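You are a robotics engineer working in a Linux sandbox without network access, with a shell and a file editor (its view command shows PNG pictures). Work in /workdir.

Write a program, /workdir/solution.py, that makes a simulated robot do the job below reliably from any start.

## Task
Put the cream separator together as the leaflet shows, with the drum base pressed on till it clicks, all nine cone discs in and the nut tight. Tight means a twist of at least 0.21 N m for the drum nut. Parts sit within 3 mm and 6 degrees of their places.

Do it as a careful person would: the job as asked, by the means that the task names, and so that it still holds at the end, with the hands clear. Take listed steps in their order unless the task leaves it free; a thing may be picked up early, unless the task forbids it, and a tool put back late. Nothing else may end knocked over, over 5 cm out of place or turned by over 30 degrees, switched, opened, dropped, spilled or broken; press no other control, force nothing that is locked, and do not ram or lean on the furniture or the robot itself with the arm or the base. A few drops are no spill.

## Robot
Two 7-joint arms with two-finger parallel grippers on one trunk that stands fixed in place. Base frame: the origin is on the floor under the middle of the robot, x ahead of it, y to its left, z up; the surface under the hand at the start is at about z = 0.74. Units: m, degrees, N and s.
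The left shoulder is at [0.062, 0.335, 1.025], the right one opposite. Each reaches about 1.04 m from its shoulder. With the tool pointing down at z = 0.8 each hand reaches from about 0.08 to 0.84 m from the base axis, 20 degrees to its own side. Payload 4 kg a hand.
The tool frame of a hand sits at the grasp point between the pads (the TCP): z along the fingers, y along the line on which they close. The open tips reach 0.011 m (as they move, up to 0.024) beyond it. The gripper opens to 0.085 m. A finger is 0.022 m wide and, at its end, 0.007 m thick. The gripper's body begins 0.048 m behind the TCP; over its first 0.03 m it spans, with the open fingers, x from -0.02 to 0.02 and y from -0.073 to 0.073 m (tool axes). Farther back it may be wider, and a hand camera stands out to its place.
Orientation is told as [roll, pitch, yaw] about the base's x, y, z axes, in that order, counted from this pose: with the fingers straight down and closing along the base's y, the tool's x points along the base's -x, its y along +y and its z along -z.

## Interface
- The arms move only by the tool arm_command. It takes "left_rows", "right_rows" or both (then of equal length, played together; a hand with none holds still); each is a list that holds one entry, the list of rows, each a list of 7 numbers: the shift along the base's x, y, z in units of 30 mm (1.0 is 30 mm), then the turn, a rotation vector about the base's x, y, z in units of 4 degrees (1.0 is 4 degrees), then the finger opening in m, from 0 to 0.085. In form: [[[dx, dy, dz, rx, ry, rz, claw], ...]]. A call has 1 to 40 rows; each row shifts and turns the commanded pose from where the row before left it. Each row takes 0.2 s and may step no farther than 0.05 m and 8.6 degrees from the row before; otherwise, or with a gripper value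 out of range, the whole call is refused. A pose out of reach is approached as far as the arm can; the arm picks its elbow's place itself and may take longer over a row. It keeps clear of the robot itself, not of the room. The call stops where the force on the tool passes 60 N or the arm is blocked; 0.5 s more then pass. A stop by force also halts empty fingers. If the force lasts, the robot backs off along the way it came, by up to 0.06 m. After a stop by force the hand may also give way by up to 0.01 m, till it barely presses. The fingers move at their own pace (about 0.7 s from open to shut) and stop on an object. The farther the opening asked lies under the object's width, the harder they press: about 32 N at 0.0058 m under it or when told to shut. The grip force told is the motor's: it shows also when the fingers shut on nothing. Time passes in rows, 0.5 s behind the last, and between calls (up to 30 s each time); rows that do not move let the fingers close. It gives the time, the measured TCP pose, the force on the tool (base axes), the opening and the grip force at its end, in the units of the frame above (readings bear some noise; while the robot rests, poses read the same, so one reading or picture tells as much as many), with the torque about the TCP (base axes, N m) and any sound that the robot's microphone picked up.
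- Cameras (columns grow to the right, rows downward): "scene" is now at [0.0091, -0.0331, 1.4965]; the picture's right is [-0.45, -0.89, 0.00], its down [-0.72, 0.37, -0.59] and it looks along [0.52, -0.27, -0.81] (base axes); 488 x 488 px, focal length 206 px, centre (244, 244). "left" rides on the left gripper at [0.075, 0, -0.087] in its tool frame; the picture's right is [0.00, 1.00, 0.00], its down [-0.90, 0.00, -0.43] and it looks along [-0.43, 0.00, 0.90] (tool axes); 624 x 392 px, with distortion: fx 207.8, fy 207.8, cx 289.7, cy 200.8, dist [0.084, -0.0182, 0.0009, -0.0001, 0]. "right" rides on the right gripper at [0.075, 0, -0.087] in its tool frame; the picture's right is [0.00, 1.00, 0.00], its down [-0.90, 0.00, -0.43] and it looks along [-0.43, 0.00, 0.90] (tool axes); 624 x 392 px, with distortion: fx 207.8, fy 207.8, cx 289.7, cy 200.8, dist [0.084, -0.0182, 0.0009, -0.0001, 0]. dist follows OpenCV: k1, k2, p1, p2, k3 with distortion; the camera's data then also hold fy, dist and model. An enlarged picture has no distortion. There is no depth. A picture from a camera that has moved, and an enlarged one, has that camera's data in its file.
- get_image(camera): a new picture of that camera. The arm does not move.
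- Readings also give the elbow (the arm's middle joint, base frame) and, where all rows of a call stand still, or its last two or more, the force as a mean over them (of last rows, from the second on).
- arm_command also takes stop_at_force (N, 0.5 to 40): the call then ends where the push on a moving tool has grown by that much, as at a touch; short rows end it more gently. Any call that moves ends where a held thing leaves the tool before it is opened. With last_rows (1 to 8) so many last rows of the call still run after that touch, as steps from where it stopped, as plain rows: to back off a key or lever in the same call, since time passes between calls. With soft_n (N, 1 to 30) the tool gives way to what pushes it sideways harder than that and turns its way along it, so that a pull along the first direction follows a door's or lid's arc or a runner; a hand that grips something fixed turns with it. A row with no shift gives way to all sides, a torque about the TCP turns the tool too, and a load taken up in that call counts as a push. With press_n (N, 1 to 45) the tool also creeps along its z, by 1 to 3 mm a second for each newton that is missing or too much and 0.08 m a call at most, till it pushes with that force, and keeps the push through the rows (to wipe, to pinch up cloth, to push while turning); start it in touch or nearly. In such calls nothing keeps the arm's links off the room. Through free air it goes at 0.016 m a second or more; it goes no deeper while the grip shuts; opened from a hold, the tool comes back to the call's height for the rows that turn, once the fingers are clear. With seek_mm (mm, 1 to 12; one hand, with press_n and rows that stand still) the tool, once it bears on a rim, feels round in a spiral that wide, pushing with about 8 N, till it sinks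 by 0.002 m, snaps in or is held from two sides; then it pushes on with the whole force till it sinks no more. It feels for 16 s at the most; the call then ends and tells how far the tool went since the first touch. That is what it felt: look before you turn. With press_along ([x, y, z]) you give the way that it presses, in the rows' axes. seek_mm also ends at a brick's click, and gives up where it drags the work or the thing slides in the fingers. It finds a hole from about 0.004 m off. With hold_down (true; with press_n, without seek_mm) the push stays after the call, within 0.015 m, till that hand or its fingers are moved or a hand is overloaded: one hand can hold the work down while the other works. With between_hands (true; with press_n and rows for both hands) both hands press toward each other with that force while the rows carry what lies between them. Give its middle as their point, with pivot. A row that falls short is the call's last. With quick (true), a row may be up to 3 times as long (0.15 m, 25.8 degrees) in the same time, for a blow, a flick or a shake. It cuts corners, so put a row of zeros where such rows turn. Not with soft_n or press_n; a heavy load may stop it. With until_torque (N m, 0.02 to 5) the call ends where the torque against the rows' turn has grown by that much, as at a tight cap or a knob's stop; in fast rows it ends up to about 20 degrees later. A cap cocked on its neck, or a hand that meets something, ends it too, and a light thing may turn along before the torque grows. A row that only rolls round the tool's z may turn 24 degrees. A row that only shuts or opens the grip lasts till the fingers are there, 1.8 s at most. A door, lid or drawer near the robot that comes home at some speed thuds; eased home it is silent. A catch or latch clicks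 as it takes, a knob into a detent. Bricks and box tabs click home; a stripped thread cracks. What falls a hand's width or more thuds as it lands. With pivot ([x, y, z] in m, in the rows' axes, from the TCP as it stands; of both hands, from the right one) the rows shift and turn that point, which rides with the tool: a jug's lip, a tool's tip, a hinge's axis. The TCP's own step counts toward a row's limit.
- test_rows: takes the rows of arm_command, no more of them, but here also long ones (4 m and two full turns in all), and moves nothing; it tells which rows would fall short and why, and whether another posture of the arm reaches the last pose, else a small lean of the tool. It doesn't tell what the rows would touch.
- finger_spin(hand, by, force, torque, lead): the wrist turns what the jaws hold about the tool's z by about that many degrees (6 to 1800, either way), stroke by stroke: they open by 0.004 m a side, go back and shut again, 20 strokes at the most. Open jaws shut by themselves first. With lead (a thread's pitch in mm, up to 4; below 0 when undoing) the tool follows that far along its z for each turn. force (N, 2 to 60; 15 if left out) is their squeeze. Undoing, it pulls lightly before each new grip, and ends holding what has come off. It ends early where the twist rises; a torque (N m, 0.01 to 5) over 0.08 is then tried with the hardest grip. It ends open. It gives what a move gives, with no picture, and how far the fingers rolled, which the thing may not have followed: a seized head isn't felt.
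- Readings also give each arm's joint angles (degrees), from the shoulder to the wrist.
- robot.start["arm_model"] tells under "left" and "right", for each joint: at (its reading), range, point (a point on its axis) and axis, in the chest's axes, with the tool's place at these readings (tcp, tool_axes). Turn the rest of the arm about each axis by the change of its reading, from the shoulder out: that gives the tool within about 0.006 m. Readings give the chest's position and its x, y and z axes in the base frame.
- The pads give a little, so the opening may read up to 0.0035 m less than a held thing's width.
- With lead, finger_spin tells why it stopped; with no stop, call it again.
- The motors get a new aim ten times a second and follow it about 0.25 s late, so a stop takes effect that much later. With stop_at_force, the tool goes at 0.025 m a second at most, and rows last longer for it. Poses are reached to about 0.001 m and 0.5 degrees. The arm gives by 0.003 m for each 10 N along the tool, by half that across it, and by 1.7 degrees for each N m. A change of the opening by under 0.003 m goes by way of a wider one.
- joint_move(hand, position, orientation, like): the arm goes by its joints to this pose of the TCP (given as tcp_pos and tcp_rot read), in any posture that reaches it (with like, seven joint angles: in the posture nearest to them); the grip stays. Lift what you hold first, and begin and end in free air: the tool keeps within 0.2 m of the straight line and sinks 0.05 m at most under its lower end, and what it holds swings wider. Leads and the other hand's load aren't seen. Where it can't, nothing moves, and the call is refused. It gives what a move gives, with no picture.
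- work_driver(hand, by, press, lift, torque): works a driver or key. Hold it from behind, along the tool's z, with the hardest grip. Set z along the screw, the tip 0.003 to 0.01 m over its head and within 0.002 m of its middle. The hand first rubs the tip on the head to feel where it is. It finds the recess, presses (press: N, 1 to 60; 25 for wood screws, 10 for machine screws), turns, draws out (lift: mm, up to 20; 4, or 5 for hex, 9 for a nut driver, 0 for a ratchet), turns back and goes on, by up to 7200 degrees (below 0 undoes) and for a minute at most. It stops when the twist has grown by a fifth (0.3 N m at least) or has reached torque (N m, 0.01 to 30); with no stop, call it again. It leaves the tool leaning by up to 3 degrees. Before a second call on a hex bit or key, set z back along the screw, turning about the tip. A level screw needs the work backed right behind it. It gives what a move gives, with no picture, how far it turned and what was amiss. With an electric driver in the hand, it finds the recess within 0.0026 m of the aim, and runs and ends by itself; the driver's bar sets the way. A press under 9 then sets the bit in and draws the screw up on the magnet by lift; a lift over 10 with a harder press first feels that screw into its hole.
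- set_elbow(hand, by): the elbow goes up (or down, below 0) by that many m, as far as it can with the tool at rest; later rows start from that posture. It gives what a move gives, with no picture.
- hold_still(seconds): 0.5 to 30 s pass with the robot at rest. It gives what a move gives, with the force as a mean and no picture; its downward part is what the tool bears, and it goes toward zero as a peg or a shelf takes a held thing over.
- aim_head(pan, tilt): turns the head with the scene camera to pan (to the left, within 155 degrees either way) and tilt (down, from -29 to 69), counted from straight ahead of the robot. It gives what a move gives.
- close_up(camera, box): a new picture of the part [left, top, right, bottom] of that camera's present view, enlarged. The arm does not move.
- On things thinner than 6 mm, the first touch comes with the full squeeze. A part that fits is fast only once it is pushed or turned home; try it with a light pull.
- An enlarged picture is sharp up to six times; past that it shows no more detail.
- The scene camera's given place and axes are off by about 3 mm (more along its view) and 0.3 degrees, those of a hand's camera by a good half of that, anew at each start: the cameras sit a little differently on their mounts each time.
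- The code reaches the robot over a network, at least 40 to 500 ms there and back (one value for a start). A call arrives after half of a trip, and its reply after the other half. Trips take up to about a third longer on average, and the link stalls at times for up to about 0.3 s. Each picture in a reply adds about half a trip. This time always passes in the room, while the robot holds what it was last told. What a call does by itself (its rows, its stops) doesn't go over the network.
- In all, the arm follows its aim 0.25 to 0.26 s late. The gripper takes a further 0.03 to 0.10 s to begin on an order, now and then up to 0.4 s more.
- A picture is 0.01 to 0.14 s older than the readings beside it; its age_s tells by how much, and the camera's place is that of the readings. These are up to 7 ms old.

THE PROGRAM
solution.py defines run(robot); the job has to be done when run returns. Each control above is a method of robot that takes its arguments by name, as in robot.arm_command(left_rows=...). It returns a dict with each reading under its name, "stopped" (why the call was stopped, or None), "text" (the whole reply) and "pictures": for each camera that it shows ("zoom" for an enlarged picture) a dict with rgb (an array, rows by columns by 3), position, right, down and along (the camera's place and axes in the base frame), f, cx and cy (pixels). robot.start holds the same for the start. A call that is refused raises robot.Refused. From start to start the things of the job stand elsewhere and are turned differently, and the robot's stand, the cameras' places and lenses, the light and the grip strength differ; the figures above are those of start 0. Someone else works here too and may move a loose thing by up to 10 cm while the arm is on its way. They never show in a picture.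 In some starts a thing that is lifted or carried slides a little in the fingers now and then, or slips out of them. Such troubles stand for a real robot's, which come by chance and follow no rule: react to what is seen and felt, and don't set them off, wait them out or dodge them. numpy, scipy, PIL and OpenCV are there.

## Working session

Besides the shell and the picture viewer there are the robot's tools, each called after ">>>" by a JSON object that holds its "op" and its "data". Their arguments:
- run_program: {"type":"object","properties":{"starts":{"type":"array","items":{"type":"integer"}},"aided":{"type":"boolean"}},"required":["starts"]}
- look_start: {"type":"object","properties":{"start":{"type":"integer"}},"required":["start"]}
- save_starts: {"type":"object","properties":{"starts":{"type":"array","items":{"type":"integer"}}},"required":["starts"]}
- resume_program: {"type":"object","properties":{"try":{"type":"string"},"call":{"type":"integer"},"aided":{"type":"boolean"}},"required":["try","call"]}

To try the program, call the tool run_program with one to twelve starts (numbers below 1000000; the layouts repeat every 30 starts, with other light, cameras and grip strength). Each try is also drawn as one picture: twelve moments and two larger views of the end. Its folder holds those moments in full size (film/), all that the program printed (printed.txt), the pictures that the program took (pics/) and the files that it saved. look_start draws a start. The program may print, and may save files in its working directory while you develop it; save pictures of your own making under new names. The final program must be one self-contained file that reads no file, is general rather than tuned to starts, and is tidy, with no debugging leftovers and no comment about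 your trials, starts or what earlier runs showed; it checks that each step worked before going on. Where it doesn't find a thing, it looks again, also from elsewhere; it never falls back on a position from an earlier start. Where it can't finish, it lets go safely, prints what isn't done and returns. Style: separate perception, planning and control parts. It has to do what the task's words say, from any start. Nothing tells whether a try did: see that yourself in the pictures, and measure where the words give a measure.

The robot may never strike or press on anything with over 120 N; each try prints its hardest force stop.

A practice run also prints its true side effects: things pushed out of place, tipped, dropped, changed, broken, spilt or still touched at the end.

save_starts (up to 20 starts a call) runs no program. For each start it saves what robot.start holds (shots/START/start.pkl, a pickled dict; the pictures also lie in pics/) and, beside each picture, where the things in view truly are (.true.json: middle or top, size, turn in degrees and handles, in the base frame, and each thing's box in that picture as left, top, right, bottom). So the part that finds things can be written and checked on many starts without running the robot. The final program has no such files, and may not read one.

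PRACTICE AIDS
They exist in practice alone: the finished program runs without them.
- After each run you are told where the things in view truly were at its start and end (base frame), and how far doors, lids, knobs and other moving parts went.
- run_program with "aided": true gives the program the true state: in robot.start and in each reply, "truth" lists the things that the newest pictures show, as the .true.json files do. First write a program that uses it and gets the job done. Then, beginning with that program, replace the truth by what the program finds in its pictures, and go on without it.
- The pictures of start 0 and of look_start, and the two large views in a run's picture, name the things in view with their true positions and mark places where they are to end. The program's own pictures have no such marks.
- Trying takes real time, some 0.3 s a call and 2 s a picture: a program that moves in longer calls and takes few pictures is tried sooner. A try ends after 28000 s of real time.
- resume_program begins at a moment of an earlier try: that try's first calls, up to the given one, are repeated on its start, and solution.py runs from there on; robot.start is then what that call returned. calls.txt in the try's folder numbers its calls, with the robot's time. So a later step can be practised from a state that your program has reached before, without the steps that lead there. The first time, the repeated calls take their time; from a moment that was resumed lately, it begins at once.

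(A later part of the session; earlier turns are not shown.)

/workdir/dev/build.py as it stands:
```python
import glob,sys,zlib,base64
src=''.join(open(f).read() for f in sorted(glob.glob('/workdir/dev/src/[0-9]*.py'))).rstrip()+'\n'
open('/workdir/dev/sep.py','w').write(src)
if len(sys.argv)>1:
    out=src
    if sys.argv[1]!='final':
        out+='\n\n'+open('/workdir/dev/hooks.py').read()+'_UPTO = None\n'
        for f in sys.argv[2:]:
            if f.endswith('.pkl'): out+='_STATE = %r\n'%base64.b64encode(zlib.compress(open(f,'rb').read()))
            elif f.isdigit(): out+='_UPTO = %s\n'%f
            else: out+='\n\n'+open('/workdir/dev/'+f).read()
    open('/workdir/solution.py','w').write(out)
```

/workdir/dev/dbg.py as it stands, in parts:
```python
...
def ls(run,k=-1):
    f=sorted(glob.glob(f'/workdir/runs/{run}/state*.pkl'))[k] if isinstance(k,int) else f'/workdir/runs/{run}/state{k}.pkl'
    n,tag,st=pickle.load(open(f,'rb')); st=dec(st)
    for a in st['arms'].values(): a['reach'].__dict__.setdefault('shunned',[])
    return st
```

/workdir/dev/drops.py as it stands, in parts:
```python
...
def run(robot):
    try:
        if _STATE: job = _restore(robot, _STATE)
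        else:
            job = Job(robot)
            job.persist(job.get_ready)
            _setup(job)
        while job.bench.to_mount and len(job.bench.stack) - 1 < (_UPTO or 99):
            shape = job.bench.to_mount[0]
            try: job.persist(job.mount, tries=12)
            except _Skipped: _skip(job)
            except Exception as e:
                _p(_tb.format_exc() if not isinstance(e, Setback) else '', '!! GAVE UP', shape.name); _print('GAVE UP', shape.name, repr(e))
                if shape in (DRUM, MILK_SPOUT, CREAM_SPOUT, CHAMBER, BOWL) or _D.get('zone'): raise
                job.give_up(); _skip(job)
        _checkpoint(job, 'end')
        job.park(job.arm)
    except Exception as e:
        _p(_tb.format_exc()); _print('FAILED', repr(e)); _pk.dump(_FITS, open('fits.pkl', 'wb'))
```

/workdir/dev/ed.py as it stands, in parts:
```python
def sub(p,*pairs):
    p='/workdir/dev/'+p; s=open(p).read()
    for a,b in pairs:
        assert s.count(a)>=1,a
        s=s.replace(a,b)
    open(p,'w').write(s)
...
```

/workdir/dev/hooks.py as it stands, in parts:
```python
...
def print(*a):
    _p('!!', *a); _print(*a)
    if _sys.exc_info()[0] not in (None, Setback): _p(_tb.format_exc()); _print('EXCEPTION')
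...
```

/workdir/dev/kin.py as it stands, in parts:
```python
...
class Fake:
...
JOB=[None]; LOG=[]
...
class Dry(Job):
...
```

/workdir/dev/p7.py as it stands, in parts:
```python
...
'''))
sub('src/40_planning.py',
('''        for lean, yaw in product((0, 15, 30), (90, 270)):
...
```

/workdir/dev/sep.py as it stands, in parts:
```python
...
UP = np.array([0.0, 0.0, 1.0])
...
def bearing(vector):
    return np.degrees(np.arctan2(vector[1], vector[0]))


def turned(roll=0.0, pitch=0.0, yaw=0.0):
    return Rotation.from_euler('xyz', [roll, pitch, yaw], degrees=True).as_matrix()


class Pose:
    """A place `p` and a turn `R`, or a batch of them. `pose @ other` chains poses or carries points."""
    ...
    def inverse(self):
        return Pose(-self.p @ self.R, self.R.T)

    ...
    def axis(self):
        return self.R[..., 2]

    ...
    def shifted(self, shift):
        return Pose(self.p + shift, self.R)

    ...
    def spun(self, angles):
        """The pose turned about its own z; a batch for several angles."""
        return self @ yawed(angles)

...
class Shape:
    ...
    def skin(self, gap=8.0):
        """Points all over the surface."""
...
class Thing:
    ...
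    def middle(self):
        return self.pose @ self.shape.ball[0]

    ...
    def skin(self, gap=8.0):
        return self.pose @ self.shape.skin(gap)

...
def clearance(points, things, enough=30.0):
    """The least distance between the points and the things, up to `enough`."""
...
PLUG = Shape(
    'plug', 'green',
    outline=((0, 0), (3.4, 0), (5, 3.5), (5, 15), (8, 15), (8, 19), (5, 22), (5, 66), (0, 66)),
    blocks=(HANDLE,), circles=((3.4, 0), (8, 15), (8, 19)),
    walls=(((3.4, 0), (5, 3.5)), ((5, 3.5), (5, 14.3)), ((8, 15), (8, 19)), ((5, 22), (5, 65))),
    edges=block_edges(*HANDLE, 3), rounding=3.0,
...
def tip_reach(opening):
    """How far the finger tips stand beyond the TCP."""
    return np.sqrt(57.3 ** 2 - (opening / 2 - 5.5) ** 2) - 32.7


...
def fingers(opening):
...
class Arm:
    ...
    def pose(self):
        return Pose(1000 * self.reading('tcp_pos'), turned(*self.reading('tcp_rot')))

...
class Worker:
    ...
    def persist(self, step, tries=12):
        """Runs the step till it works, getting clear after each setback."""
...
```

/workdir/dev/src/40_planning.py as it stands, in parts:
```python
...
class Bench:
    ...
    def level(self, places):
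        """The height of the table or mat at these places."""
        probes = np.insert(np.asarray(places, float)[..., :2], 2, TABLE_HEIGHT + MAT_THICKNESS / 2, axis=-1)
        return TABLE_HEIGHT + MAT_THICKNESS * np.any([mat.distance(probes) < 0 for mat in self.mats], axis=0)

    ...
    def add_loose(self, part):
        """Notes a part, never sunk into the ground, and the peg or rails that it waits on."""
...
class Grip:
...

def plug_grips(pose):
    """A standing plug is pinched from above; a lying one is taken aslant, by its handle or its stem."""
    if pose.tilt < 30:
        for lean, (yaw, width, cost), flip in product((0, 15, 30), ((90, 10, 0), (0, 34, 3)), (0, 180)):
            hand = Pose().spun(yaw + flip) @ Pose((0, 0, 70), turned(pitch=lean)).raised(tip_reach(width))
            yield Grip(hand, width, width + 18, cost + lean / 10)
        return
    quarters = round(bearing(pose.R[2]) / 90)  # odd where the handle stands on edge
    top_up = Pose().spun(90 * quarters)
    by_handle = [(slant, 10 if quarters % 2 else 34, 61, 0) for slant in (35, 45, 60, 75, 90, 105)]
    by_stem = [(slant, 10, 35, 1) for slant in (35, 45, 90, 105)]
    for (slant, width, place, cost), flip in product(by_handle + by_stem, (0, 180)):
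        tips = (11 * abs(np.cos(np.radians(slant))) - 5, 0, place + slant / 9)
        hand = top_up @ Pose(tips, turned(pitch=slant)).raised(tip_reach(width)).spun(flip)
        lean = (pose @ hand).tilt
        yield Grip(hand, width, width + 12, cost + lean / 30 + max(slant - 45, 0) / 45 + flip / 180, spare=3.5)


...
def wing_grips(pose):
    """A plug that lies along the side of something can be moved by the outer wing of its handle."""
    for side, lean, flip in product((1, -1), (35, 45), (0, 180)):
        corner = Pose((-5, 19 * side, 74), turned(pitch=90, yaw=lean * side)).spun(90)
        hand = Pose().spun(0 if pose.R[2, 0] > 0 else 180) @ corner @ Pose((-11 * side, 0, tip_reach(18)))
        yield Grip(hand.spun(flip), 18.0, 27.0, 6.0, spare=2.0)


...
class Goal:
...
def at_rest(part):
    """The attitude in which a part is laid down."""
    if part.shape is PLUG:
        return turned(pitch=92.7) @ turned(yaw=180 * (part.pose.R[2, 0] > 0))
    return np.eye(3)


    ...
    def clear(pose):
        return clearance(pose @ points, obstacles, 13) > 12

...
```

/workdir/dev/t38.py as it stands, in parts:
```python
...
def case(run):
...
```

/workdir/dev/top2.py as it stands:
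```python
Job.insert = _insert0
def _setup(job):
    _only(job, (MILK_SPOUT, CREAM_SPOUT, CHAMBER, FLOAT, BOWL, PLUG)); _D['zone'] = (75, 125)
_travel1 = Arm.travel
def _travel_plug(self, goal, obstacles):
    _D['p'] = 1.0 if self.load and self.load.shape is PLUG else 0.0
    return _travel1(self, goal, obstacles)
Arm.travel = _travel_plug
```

View /workdir/v/a.png

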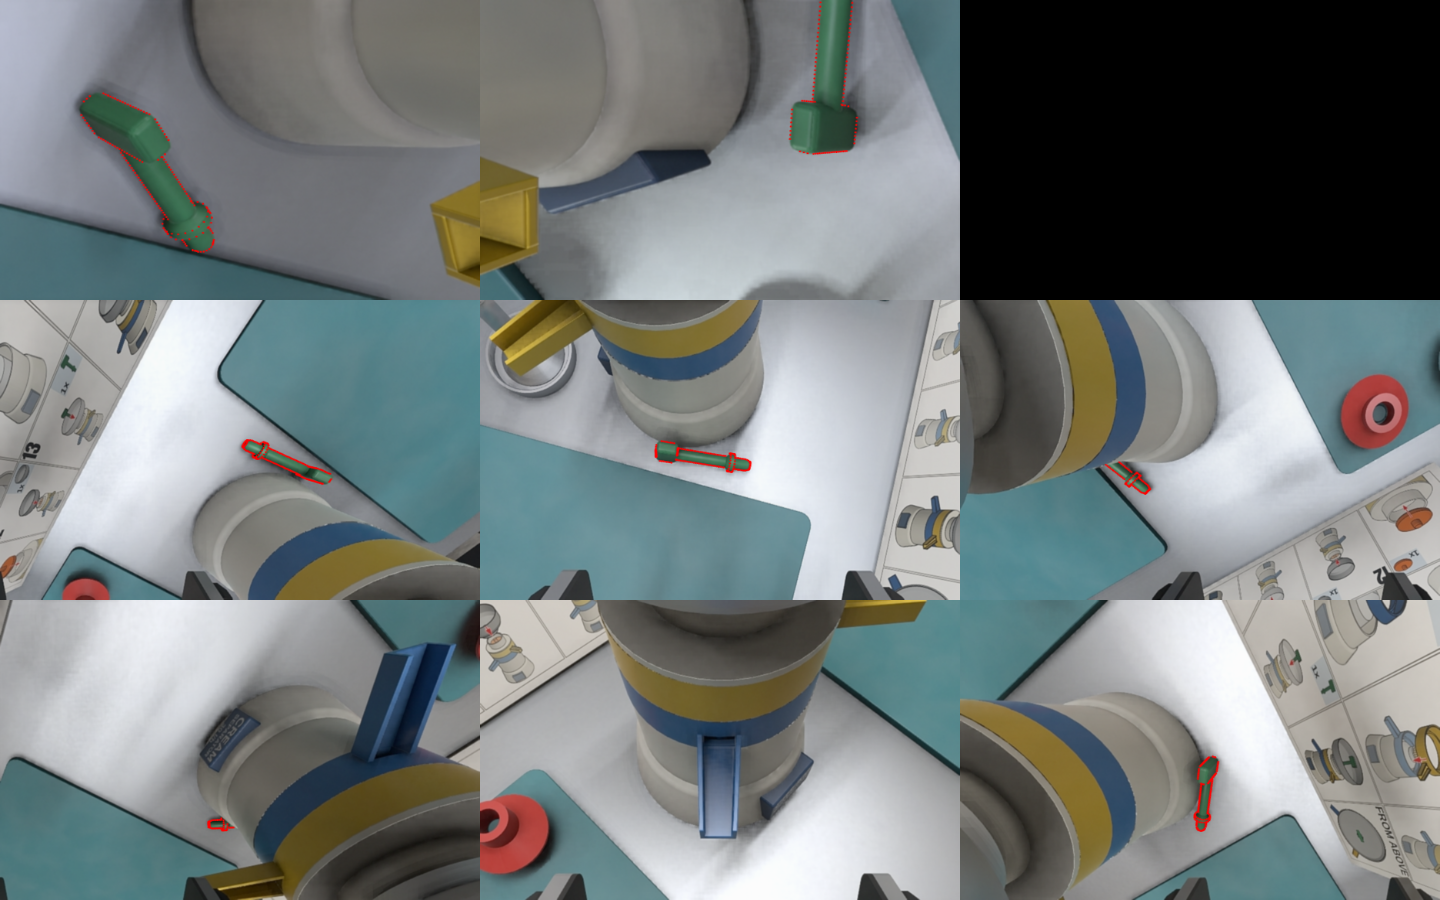

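```bash
cd /workdir/dev; cat > p8.py <<'E'
from ed import *
sub('src/40_planning.py',
('product((0, 15, 30), ((90, 10, 0), (0, 34, 3)), (0, 180))','product((0, 15, 30, 45), ((90, 10, 0), (0, 34, 3)), (0, 180))'),
('''    quarters = round(bearing(pose.R[2]) / 90)  # odd where the handle stands on edge
    top_up = Pose().spun(90 * quarters)
    by_handle = [(slant, 10 if quarters % 2 else 34, 61, 0) for slant in (35, 45, 60, 75, 90, 105)]
''','''    top_up, on_edge = how_it_lies(pose)
    by_handle = [(slant, 10 if on_edge else 34, 61, 0) for slant in (35, 45, 60, 75, 90, 105)]
'''),
('''def plug_grips(pose):
''','''def how_it_lies(pose):
    """The frame, on a lying plug, whose x goes up through a side of the handle, and whether that stands on edge."""
    quarters = round(bearing(pose.R[2]) / 90)
    return Pose().spun(90 * quarters), quarters % 2 == 1


def plug_grips(pose):
'''),
('''    """A plug that lies along the side of something can be moved by the outer wing of its handle."""
    for side, lean, flip in product((1, -1), (35, 45), (0, 180)):
        corner = Pose((-5, 19 * side, 74), turned(pitch=90, yaw=lean * side)).spun(90)
        hand = Pose().spun(0 if pose.R[2, 0] > 0 else 180) @ corner @ Pose((-11 * side, 0, tip_reach(18)))
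        yield Grip(hand.spun(flip), 18.0, 27.0, 6.0, spare=2.0)
''','''    """A plug that lies along the side of something can be moved by the outer or upper wing of its handle."""
    top_up, on_edge = how_it_lies(pose)
    for side, lean, flip in product((1, -1), (35, 45), (0, 180)):
        facing = turned(pitch=90, yaw=lean * side)
        place = facing @ (0, 6 * side, 6.5) + 74 * UP if on_edge else (-5, 19 * side, 74)
        hand = top_up @ Pose(place, facing).spun(90) @ Pose((-11 * side, 0, tip_reach(18)))
        yield Grip(hand.spun(flip), 18.0, 27.0, 6.0, spare=2.0)
'''))
E
python3 p8.py; cat > t39.py <<'E'
from dbg import *
import t38
st,b,part=t38.case('029_start183')
top,e=how_it_lies(part.pose)
for g in wing_grips(part.pose):
    h=top.inverse@g.hand; tip=h@(0,0,-tip_reach(18)); print(e,tip.round(1),(h@(11,0,-tip_reach(18))).round(1),(h@(-11,0,-tip_reach(18))).round(1),h.axis.round(2),h.R[:,1].round(2), round(clearance(g.hand@fingers(27).skin(2.),[Thing(PLUG,Pose())],5),1))
E
python3 t39.py; timeout 500 python3 t38.py 029_start183 029_start185 029_start198 029_start187 029_start194
```

```text
True [ 8.2 -0.4 74. ] [ 1.9  8.6 74. ] [14.5 -9.4 74. ] [0.8 0.6 0. ] [-0.  0.  1.] 2.0
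True [ 8.2 -0.4 74. ] [14.5 -9.4 74. ] [ 1.9  8.6 74. ] [0.8 0.6 0. ] [ 0. -0. -1.] 2.0
True [ 8.1  1.1 74. ] [ 0.4  8.8 74. ] [15.9 -6.7 74. ] [0.7 0.7 0. ] [-0.  0.  1.] 2.0
True [ 8.1  1.1 74. ] [15.9 -6.7 74. ] [ 0.4  8.8 74. ] [0.7 0.7 0. ] [ 0. -0. -1.] 2.0
True [ 8.2  0.4 74. ] [14.5  9.4 74. ] [ 1.9 -8.6 74. ] [ 0.8 -0.6  0. ] [0. 0. 1.] 2.0
True [ 8.2  0.4 74. ] [ 1.9 -8.6 74. ] [14.5  9.4 74. ] [ 0.8 -0.6  0. ] [-0. -0. -1.] 2.0
True [ 8.1 -1.1 74. ] [15.9  6.7 74. ] [ 0.4 -8.8 74. ] [ 0.7 -0.7  0. ] [0. 0. 1.] 2.0
True [ 8.1 -1.1 74. ] [ 0.4 -8.8 74. ] [15.9  6.7 74. ] [ 0.7 -0.7  0. ] [-0. -0. -1.] 2.0
029_start183 (606.4,-395.6,748.0) tilt 80.1 hd -118.9 gap 29.5 rel [-39. -94.  15.] [-0.9  0.5  0.2]
   right 115 {18: 4} [None, None] shove False
   left 8 {} [None, None] shove False
029_start185 (594.5,-298.4,745.6) tilt 80.1 hd -81.5 gap 4.5 rel [ 34. -73.  13.] [-1.  -0.1  0.2]
   right 82 {18: 3, 16: 1} [None, None] shove False
   left 20 {} [None, None] shove False
029_start198 (509.8,-362.2,746.2) tilt 80.5 hd 131.8 gap 1.5 rel [ 43. -60.  13.] [0.7 0.7 0.2]
   right 150 {18: 1} [None, None] shove False
   left 2 {} [None, None] shove False
029_start187 (540.7,-337.8,748.0) tilt 0.5 hd 90.2 gap 30.0 rel [  38. -114.   50.] [-0.  0.  1.]
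   right 10 {34: 2} [(np.float64(7.5), 34, 30), (np.float64(7.0), 34, 30)] shove True
   left 3 {} [None, None] shove False
029_start194 (478.6,-398.0,740.0) tilt 0.4 hd 74.8 gap 30.0 rel [  21. -118.   42.] [0. 0. 1.]
   right 10 {34: 1} [(np.float64(10.2), 34, 45), (np.float64(8.4), 34, 45)] shove True
   left 1 {} [None, None] shove False
```

```bash
cd /workdir/dev; cat > p9.py <<'E'
from ed import *
sub('src/40_planning.py',
('''        return turned(pitch=92.7) @ turned(yaw=180 * (part.pose.R[2, 0] > 0))
''','''        top_up, on_edge = how_it_lies(part.pose)
        return turned(pitch=79.8 if on_edge else 92.7) @ turned(yaw=180) @ top_up.R.T
'''))
E
python3 p9.py; cat > t40.py <<'E'
from kin import *
import t38
def go(tag,st,b,part):
    robot=Fake(); job=Dry(robot); JOB[0]=job; job.arm=job.arms['right']; job.bench=robot.bench=b; b.loose=[]; b.add_loose(part); LOG.clear(); t=time.time(); n=len(b.stack)
    try: job.persist(job.mount,3)
    except Setback as e: LOG.append('FAILED '+str(e))
    b.stack=b.stack[:n]
    print(tag,f'{time.time()-t:.0f}s least {robot.least:.0f}',' | '.join(LOG),flush=True)
if sys.argv[1]=='cases':
    for s in (183,185,198,187,194): go(s,*t38.case(f'029_start{s}'))
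else:
  for run in sys.argv[2:]:
    st=[x for x in (ls(run,k) for k in range(-1,-9,-1)) if x['bench'].to_mount==(PLUG,)][-1]; b=st['bench']; rng=np.random.default_rng(int(run[-3:])); c=b.stack[0].pose.p; k=0
    while k<7:
        a=rng.uniform(-150,-30); r=rng.uniform(72,135) if k<4 else rng.uniform(150,420); R=turned(yaw=rng.uniform(0,360))@turned(pitch=79.8)@turned(yaw=rng.choice([90,-90]))
        p=Pose(c+turned(yaw=a)@(r,0,0)-R@(0,0,41),R); part=Thing(PLUG,p); S=part.skin(); part.pose=p.shifted((b.level(S)-S[:,2]).max()*UP)
        if clearance(part.skin(),b.stack+b.fixtures)<0 or not 330<part.middle[0]<740: continue
        k+=1; go(f'{run} r{r:.0f} a{a:.0f}',st,b,part)
E
(timeout 500 python3 t40.py rand 027_start130 027_start134 > ../v/t40b.txt 2>&1 &); timeout 400 python3 t40.py cases 2>&1 | cut -c1-250; sleep 45; cut -c1-250 ../v/t40b.txt
```

```text
Traceback (most recent call last):
  File "/workdir/dev/t40.py", line 10, in <module>
    for s in (183,185,198,187,194): go(s,*t38.case(f'029_start{s}'))
                                    ~~^^^^^^^^^^^^^^^^^^^^^^^^^^^^^^
  File "/workdir/dev/t40.py", line 5, in go
    try: job.persist(job.mount,3)
         ~~~~~~~~~~~^^^^^^^^^^^^^
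  File "/workdir/dev/sep.py", line 1843, in persist
    return step()
  File "/workdir/dev/sep.py", line 2523, in mount
    goal = seat_for(shape, self.bench)
  File "/workdir/dev/sep.py", line 1238, in seat_for
    guide = bench.stacked(guide_shape)[0]
            ~~~~~~~~~~~~~~~~~~~~~~~~~~^^^
IndexError: list index out of range
027_start130 r101 a-60 8s least 6 ins r lean 75 w10 rel 0.0
027_start130 r117 a-89 10s least 13 lay plug True right [ 526. -303.  753.] | ins r lean 75 w10 rel 0.0 | turn r off [0. 6. 0. 0.] q7 -116
027_start130 r116 a-59 9s least 13 lay plug True right [ 584. -284.  754.] | ins r lean 75 w10 rel 0.0 | turn r off [0. 6. 0. 0.] q7 -116
027_start130 r122 a-56 5s least 13 ins r lean 75 w10 rel 0.0 | turn r off [0. 6. 0. 0.] q7 -116
027_start130 r315 a-97 7s least 20 ins r lean 60 w10 rel 0.0
```

```bash
cd /workdir/dev; sed -i "s/^if sys.argv\[1\]=='cases':/if sys.argv[1]=='cases':\n    sep.ORDER=(MILK_SPOUT,CREAM_SPOUT,CHAMBER,FLOAT,BOWL,PLUG)/" t40.py; timeout 400 python3 t40.py cases 2>&1 | cut -c1-250; cut -c1-250 ../v/t40b.txt
```

```text
183 21s least 12 lay plug True right [ 591. -501.  753.] | ins r lean 75 w10 rel 0.0 | turn r off [0. 6. 0. 0.] q7 -96
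185 16s least 3 lay plug True right [ 625. -394.  753.] | ins r lean 75 w10 rel 0.0 | turn r off [0. 6. 0. 0.] q7 -104
198 14s least 3 lay plug True right [ 500. -455.  753.] | ins r lean 75 w10 rel 0.0 | turn r off [0. 6. 0. 0.] q7 -93
187 3s least 6 ins r lean 30 w34 rel 0.0
194 4s least 20 ins r lean 45 w34 rel 0.0
027_start130 r101 a-60 8s least 6 ins r lean 75 w10 rel 0.0
027_start130 r117 a-89 10s least 13 lay plug True right [ 526. -303.  753.] | ins r lean 75 w10 rel 0.0 | turn r off [0. 6. 0. 0.] q7 -116
027_start130 r116 a-59 9s least 13 lay plug True right [ 584. -284.  754.] | ins r lean 75 w10 rel 0.0 | turn r off [0. 6. 0. 0.] q7 -116
027_start130 r122 a-56 5s least 13 ins r lean 75 w10 rel 0.0 | turn r off [0. 6. 0. 0.] q7 -116
027_start130 r315 a-97 7s least 20 ins r lean 60 w10 rel 0.0
027_start130 r188 a-130 18s least 17 lay plug True right [ 403. -300.  753.] | ins r lean 45 w10 rel 0.0 | turn r off [0. 6. 0. 0.] q7 64
027_start130 r243 a-79 6s least 20 ins r lean 60 w10 rel 0.0
027_start134 r104 a-34 17s least 13 lay plug True right [ 504. -458.  754.] | ins r lean 60 w10 rel 0.0 | turn r off [0. 6. 0. 0.] q7 -99
027_start134 r122 a-114 11s least 15 ins r lean 45 w10 rel 0.0
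```

```bash
cd /workdir/dev; sed -i 's/tries=12/tries=5/' drops.py; python3 build.py dev drops.py top2.py; awk 'length>120{print FILENAME": "FNR}' src/*.py; python3 -c "import ast;ast.parse(open('/workdir/solution.py').read())"; pkill -f t40.py
```

```text
(no output)
```

>>> {"op": "run_program", "data": {"starts": [183,185,187,194,198,181,184]}}

```text
start 183: the program ran to its end; ended at 430 s after 147 calls; force stops 0; side effects: none; picture: runs/030_start183/film.png
truly, at the start (base frame, m): separator base middle [0.608, -0.281, 0.794], turned -90.0 degrees; sealing ring middle [0.462, 0.133, 0.759], turned -89.0 degrees; cone disc middle [0.548, 0.134, 0.771], turned -89.0 degrees; cone disc middle [0.549, 0.046, 0.771], turned -89.0 degrees; cone disc middle [0.55, -0.042, 0.771], turned -89.0 degrees; cone disc middle [0.633, 0.135, 0.771], turned -89.0 degrees; cone disc middle [0.634, 0.047, 0.771], turned -89.0 degrees; cone disc middle [0.635, -0.041, 0.771], turned -89.0 degrees; cone disc middle [0.718, 0.136, 0.771], turned -89.0 degrees; cone disc middle [0.719, 0.048, 0.771], turned -89.0 degrees; cone disc middle [0.72, -0.04, 0.771], turned -89.0 degrees; top disc middle [0.722, -0.128, 0.779], turned -89.0 degrees; drum hood middle [0.456, -0.077, 0.785], turned -69.0 degrees; milk spout middle [0.491, -0.474, 0.764], turned -10.0 degrees; cream spout middle [0.538, -0.803, 0.76], turned 84.0 degrees; float chamber middle [0.729, -0.689, 0.766], turned -40.0 degrees
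truly, at the end (base frame, m): separator base middle [0.608, -0.281, 0.794], turned -90.0 degrees; sealing ring middle [0.462, 0.133, 0.759], turned -89.0 degrees; cone disc middle [0.548, 0.134, 0.771], turned -89.0 degrees; cone disc middle [0.549, 0.046, 0.771], turned -89.0 degrees; cone disc middle [0.55, -0.042, 0.771], turned -89.0 degrees; cone disc middle [0.633, 0.135, 0.771], turned -89.0 degrees; cone disc middle [0.634, 0.047, 0.771], turned -89.0 degrees; cone disc middle [0.635, -0.041, 0.771], turned -89.0 degrees; cone disc middle [0.718, 0.136, 0.771], turned -89.0 degrees; cone disc middle [0.719, 0.048, 0.771], turned -89.0 degrees; cone disc middle [0.72, -0.04, 0.771], turned -89.0 degrees; top disc middle [0.721, -0.128, 0.779], turned -89.0 degrees; drum hood middle [0.456, -0.077, 0.785], turned -69.0 degrees; milk spout middle [0.593, -0.263, 0.859], turned -137.0 degrees; cream spout middle [0.593, -0.299, 0.885], turned -40.0 degrees; float chamber middle [0.609, -0.28, 0.913], turned -41.0 degrees
Setback: the plug left the fingers.
Setback: the plug is out of reach.
Setback: the plug is out of reach.
Setback: the plug is out of reach.
Setback: the plug is out of reach.
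GAVE UP plug Setback('the plug is out of reach')
FAILED Setback('the plug is out of reach')

start 185: the program ran to its end; ended at 500 s after 191 calls; force stops 0; side effects: none; picture: runs/030_start185/film.png
truly, at the start (base frame, m): separator base middle [0.52, -0.232, 0.794], turned -91.0 degrees; sealing ring middle [0.388, 0.199, 0.759], turned -90.0 degrees; cone disc middle [0.474, 0.199, 0.771], turned -90.0 degrees; cone disc middle [0.474, 0.111, 0.771], turned -90.0 degrees; cone disc middle [0.474, 0.023, 0.771], turned -90.0 degrees; cone disc middle [0.559, 0.2, 0.771], turned -90.0 degrees; cone disc middle [0.559, 0.112, 0.771], turned -90.0 degrees; cone disc middle [0.56, 0.024, 0.771], turned -90.0 degrees; cone disc middle [0.644, 0.2, 0.771], turned -90.0 degrees; cone disc middle [0.645, 0.112, 0.771], turned -90.0 degrees; cone disc middle [0.645, 0.024, 0.771], turned -90.0 degrees; top disc middle [0.645, -0.064, 0.779], turned -90.0 degrees; drum hood middle [0.352, 0.046, 0.785], turned -157.0 degrees; milk spout middle [0.396, -0.433, 0.764], turned -162.0 degrees; cream spout middle [0.491, -0.757, 0.756], turned -93.0 degrees; float chamber middle [0.434, -0.605, 0.766], turned -14.0 degrees
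truly, at the end (base frame, m): separator base middle [0.52, -0.232, 0.794], turned -91.0 degrees; sealing ring middle [0.388, 0.199, 0.759], turned -90.0 degrees; cone disc middle [0.474, 0.199, 0.771], turned -90.0 degrees; cone disc middle [0.474, 0.111, 0.771], turned -90.0 degrees; cone disc middle [0.474, 0.023, 0.771], turned -90.0 degrees; cone disc middle [0.559, 0.2, 0.771], turned -90.0 degrees; cone disc middle [0.559, 0.112, 0.771], turned -90.0 degrees; cone disc middle [0.56, 0.024, 0.771], turned -90.0 degrees; cone disc middle [0.644, 0.2, 0.771], turned -90.0 degrees; cone disc middle [0.645, 0.112, 0.771], turned -90.0 degrees; cone disc middle [0.645, 0.024, 0.771], turned -90.0 degrees; top disc middle [0.645, -0.064, 0.779], turned -90.0 degrees; drum hood middle [0.352, 0.046, 0.785], turned -157.0 degrees; milk spout middle [0.506, -0.213, 0.859], turned -141.0 degrees; cream spout middle [0.505, -0.25, 0.885], turned -41.0 degrees; float chamber middle [0.521, -0.231, 0.913], turned -14.0 degrees
Setback: the plug left the fingers.

start 187: the program ran to its end; ended at 663 s after 267 calls; force stops 0; side effects: none; picture: runs/030_start187/film.png
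truly, at the start (base frame, m): separator base middle [0.502, -0.224, 0.794], turned -90.0 degrees; sealing ring middle [0.364, 0.175, 0.759], turned -90.0 degrees; cone disc middle [0.449, 0.175, 0.771], turned -90.0 degrees; cone disc middle [0.449, 0.087, 0.771], turned -90.0 degrees; cone disc middle [0.449, -0.001, 0.771], turned -90.0 degrees; cone disc middle [0.535, 0.175, 0.771], turned -90.0 degrees; cone disc middle [0.535, 0.087, 0.771], turned -90.0 degrees; cone disc middle [0.535, -0.001, 0.771], turned -90.0 degrees; cone disc middle [0.62, 0.175, 0.771], turned -90.0 degrees; cone disc middle [0.62, 0.087, 0.771], turned -90.0 degrees; cone disc middle [0.62, -0.001, 0.771], turned -90.0 degrees; top disc middle [0.62, -0.089, 0.779], turned -90.0 degrees; drum hood middle [0.346, 0.033, 0.785], turned -166.0 degrees; milk spout middle [0.384, -0.423, 0.764], turned 3.0 degrees; cream spout middle [0.399, -0.682, 0.764], turned -68.0 degrees; float chamber middle [0.704, -0.573, 0.763], turned 125.0 degrees
truly, at the end (base frame, m): separator base middle [0.502, -0.224, 0.794], turned -90.0 degrees; sealing ring middle [0.364, 0.175, 0.759], turned -90.0 degrees; cone disc middle [0.449, 0.175, 0.771], turned -90.0 degrees; cone disc middle [0.449, 0.087, 0.771], turned -90.0 degrees; cone disc middle [0.449, -0.001, 0.771], turned -90.0 degrees; cone disc middle [0.535, 0.175, 0.771], turned -90.0 degrees; cone disc middle [0.535, 0.087, 0.771], turned -90.0 degrees; cone disc middle [0.535, -0.001, 0.771], turned -90.0 degrees; cone disc middle [0.62, 0.175, 0.771], turned -90.0 degrees; cone disc middle [0.62, 0.087, 0.771], turned -90.0 degrees; cone disc middle [0.62, -0.001, 0.771], turned -90.0 degrees; top disc middle [0.62, -0.089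, 0.779], turned -90.0 degrees; drum hood middle [0.346, 0.033, 0.785], turned -166.0 degrees; milk spout middle [0.489, -0.206, 0.859], turned -141.0 degrees; cream spout middle [0.489, -0.243, 0.885], turned -40.0 degrees; float chamber middle [0.504, -0.225, 0.913], turned 125.0 degrees
Setback: the milk spout does not sit right.
Setback: the plug left the fingers.
Setback: the plug does not go in.
Setback: the plug does not go in.
Setback: the plug is not where it was.

start 194: the program ran to its end; ended at 536 s after 205 calls; force stops 0; side effects: none; picture: runs/030_start194/film.png
truly, at the start (base frame, m): separator base middle [0.458, -0.28, 0.794], turned -92.0 degrees; sealing ring middle [0.314, 0.125, 0.759], turned -90.0 degrees; cone disc middle [0.399, 0.125, 0.771], turned -90.0 degrees; cone disc middle [0.399, 0.037, 0.771], turned -90.0 degrees; cone disc middle [0.399, -0.051, 0.771], turned -90.0 degrees; cone disc middle [0.485, 0.125, 0.771], turned -90.0 degrees; cone disc middle [0.485, 0.037, 0.771], turned -90.0 degrees; cone disc middle [0.485, -0.051, 0.771], turned -90.0 degrees; cone disc middle [0.57, 0.125, 0.771], turned -90.0 degrees; cone disc middle [0.57, 0.037, 0.771], turned -90.0 degrees; cone disc middle [0.57, -0.051, 0.771], turned -90.0 degrees; top disc middle [0.57, -0.139, 0.779], turned -90.0 degrees; drum hood middle [0.313, -0.336, 0.777], turned -110.0 degrees; milk spout middle [0.339, -0.496, 0.764], turned 129.0 degrees; cream spout middle [0.489, -0.842, 0.756], turned 1.0 degrees; float chamber middle [0.661, -0.651, 0.763], turned -43.0 degrees
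truly, at the end (base frame, m): separator base middle [0.458, -0.28, 0.794], turned -92.0 degrees; sealing ring middle [0.314, 0.125, 0.759], turned -90.0 degrees; cone disc middle [0.399, 0.125, 0.771], turned -90.0 degrees; cone disc middle [0.399, 0.037, 0.771], turned -90.0 degrees; cone disc middle [0.399, -0.051, 0.771], turned -90.0 degrees; cone disc middle [0.485, 0.125, 0.771], turned -90.0 degrees; cone disc middle [0.485, 0.037, 0.771], turned -90.0 degrees; cone disc middle [0.485, -0.051, 0.771], turned -90.0 degrees; cone disc middle [0.57, 0.125, 0.771], turned -90.0 degrees; cone disc middle [0.57, 0.037, 0.771], turned -90.0 degrees; cone disc middle [0.57, -0.051, 0.771], turned -90.0 degrees; top disc middle [0.57, -0.139, 0.779], turned -90.0 degrees; drum hood middle [0.313, -0.336, 0.777], turned -110.0 degrees; milk spout middle [0.445, -0.262, 0.859], turned -141.0 degrees; cream spout middle [0.443, -0.298, 0.885], turned -43.0 degrees; float chamber middle [0.459, -0.28, 0.913], turned -43.0 degrees
Setback: the fingers missed the plug.
Setback: the plug is not where it was.
Setback: the plug left the fingers.

start 198: the program ran to its end; ended at 614 s after 229 calls; force stops 0; side effects: none; picture: runs/030_start198/film.png
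truly, at the start (base frame, m): separator base middle [0.497, -0.275, 0.794], turned -87.0 degrees; sealing ring middle [0.292, 0.146, 0.759], turned -89.0 degrees; cone disc middle [0.377, 0.147, 0.771], turned -89.0 degrees; cone disc middle [0.378, 0.059, 0.771], turned -89.0 degrees; cone disc middle [0.379, -0.029, 0.771], turned -89.0 degrees; cone disc middle [0.462, 0.149, 0.771], turned -89.0 degrees; cone disc middle [0.463, 0.061, 0.771], turned -89.0 degrees; cone disc middle [0.465, -0.027, 0.771], turned -89.0 degrees; cone disc middle [0.547, 0.15, 0.771], turned -89.0 degrees; cone disc middle [0.549, 0.062, 0.771], turned -89.0 degrees; cone disc middle [0.55, -0.026, 0.771], turned -89.0 degrees; top disc middle [0.551, -0.114, 0.779], turned -89.0 degrees; drum hood middle [0.294, -0.03, 0.785], turned -89.0 degrees; milk spout middle [0.332, -0.48, 0.764], turned 0.0 degrees; cream spout middle [0.323, -0.708, 0.764], turned -44.0 degrees; float chamber middle [0.647, -0.636, 0.763], turned 135.0 degrees
truly, at the end (base frame, m): separator base middle [0.497, -0.275, 0.794], turned -87.0 degrees; sealing ring middle [0.292, 0.146, 0.759], turned -89.0 degrees; cone disc middle [0.377, 0.147, 0.771], turned -89.0 degrees; cone disc middle [0.378, 0.059, 0.771], turned -89.0 degrees; cone disc middle [0.379, -0.029, 0.771], turned -89.0 degrees; cone disc middle [0.462, 0.149, 0.771], turned -89.0 degrees; cone disc middle [0.463, 0.061, 0.771], turned -89.0 degrees; cone disc middle [0.465, -0.027, 0.771], turned -89.0 degrees; cone disc middle [0.547, 0.15, 0.771], turned -89.0 degrees; cone disc middle [0.549, 0.062, 0.771], turned -89.0 degrees; cone disc middle [0.55, -0.026, 0.771], turned -89.0 degrees; top disc middle [0.551, -0.114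, 0.779], turned -89.0 degrees; drum hood middle [0.294, -0.03, 0.785], turned -89.0 degrees; milk spout middle [0.482, -0.258, 0.859], turned -136.0 degrees; cream spout middle [0.484, -0.295, 0.885], turned -36.0 degrees; float chamber middle [0.498, -0.276, 0.913], turned 139.0 degrees
Setback: the cream spout left the fingers.
Setback: the plug left the fingers.

start 181: the program ran to its end; ended at 645 s after 209 calls; force stops 0; side effects: none; picture: runs/030_start181/film.png
truly, at the start (base frame, m): separator base middle [0.513, -0.141, 0.794], turned -92.0 degrees; sealing ring middle [0.372, 0.298, 0.759], turned -88.0 degrees; cone disc middle [0.457, 0.301, 0.771], turned -88.0 degrees; cone disc middle [0.46, 0.213, 0.771], turned -88.0 degrees; cone disc middle [0.463, 0.125, 0.771], turned -88.0 degrees; cone disc middle [0.542, 0.304, 0.771], turned -88.0 degrees; cone disc middle [0.545, 0.216, 0.771], turned -88.0 degrees; cone disc middle [0.548, 0.128, 0.771], turned -88.0 degrees; cone disc middle [0.627, 0.307, 0.771], turned -88.0 degrees; cone disc middle [0.63, 0.219, 0.771], turned -88.0 degrees; cone disc middle [0.634, 0.131, 0.771], turned -88.0 degrees; top disc middle [0.637, 0.043, 0.779], turned -88.0 degrees; drum hood middle [0.356, 0.031, 0.785], turned 146.0 degrees; milk spout middle [0.378, -0.322, 0.764], turned 68.0 degrees; cream spout middle [0.349, -0.557, 0.765], turned -143.0 degrees; float chamber middle [0.619, -0.593, 0.764], turned 36.0 degrees
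truly, at the end (base frame, m): separator base middle [0.513, -0.141, 0.794], turned -92.0 degrees; sealing ring middle [0.372, 0.298, 0.759], turned -88.0 degrees; cone disc middle [0.457, 0.301, 0.771], turned -88.0 degrees; cone disc middle [0.46, 0.213, 0.771], turned -88.0 degrees; cone disc middle [0.463, 0.125, 0.771], turned -88.0 degrees; cone disc middle [0.542, 0.304, 0.771], turned -88.0 degrees; cone disc middle [0.545, 0.216, 0.771], turned -88.0 degrees; cone disc middle [0.548, 0.128, 0.771], turned -88.0 degrees; cone disc middle [0.627, 0.307, 0.771], turned -88.0 degrees; cone disc middle [0.63, 0.219, 0.771], turned -88.0 degrees; cone disc middle [0.634, 0.131, 0.771], turned -88.0 degrees; top disc middle [0.637, 0.043, 0.779], turned -88.0 degrees; drum hood middle [0.356, 0.031, 0.785], turned 146.0 degrees; milk spout middle [0.5, -0.122, 0.859], turned -142.0 degrees; cream spout middle [0.499, -0.157, 0.885], turned -43.0 degrees; float chamber middle [0.515, -0.139, 0.913], turned 36.0 degrees
Setback: the plug left the fingers.
Setback: the fingers missed the plug.
Setback: the plug is not where it was.

start 184: the program ran to its end; ended at 554 s after 200 calls; force stops 0; side effects: none; picture: runs/030_start184/film.png
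truly, at the start (base frame, m): separator base middle [0.552, -0.232, 0.794], turned -90.0 degrees; sealing ring middle [0.414, 0.175, 0.759], turned -90.0 degrees; cone disc middle [0.499, 0.175, 0.771], turned -90.0 degrees; cone disc middle [0.499, 0.087, 0.771], turned -90.0 degrees; cone disc middle [0.499, -0.001, 0.771], turned -90.0 degrees; cone disc middle [0.585, 0.175, 0.771], turned -90.0 degrees; cone disc middle [0.585, 0.087, 0.771], turned -90.0 degrees; cone disc middle [0.585, -0.001, 0.771], turned -90.0 degrees; cone disc middle [0.67, 0.175, 0.771], turned -90.0 degrees; cone disc middle [0.67, 0.087, 0.771], turned -90.0 degrees; cone disc middle [0.67, -0.001, 0.771], turned -90.0 degrees; top disc middle [0.67, -0.089, 0.779], turned -90.0 degrees; drum hood middle [0.539, 0.296, 0.777], turned -31.0 degrees; milk spout middle [0.453, -0.425, 0.764], turned 179.0 degrees; cream spout middle [0.498, -0.597, 0.764], turned -93.0 degrees; float chamber middle [0.7, -0.619, 0.766], turned -37.0 degrees
truly, at the end (base frame, m): separator base middle [0.552, -0.232, 0.794], turned -90.0 degrees; sealing ring middle [0.414, 0.175, 0.759], turned -90.0 degrees; cone disc middle [0.499, 0.175, 0.771], turned -90.0 degrees; cone disc middle [0.499, 0.087, 0.771], turned -90.0 degrees; cone disc middle [0.499, -0.001, 0.771], turned -90.0 degrees; cone disc middle [0.585, 0.175, 0.771], turned -90.0 degrees; cone disc middle [0.585, 0.087, 0.771], turned -90.0 degrees; cone disc middle [0.585, -0.001, 0.771], turned -90.0 degrees; cone disc middle [0.67, 0.175, 0.771], turned -90.0 degrees; cone disc middle [0.67, 0.087, 0.771], turned -90.0 degrees; cone disc middle [0.67, -0.001, 0.771], turned -90.0 degrees; top disc middle [0.67, -0.089,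 0.779], turned -90.0 degrees; drum hood middle [0.539, 0.296, 0.777], turned -31.0 degrees; milk spout middle [0.537, -0.215, 0.859], turned -138.0 degrees; cream spout middle [0.538, -0.251, 0.885], turned -39.0 degrees; float chamber middle [0.554, -0.232, 0.913], turned -36.0 degrees
Setback: the fingers missed the milk spout.
Setback: the milk spout is not where it was.
Setback: the plug left the fingers.
```

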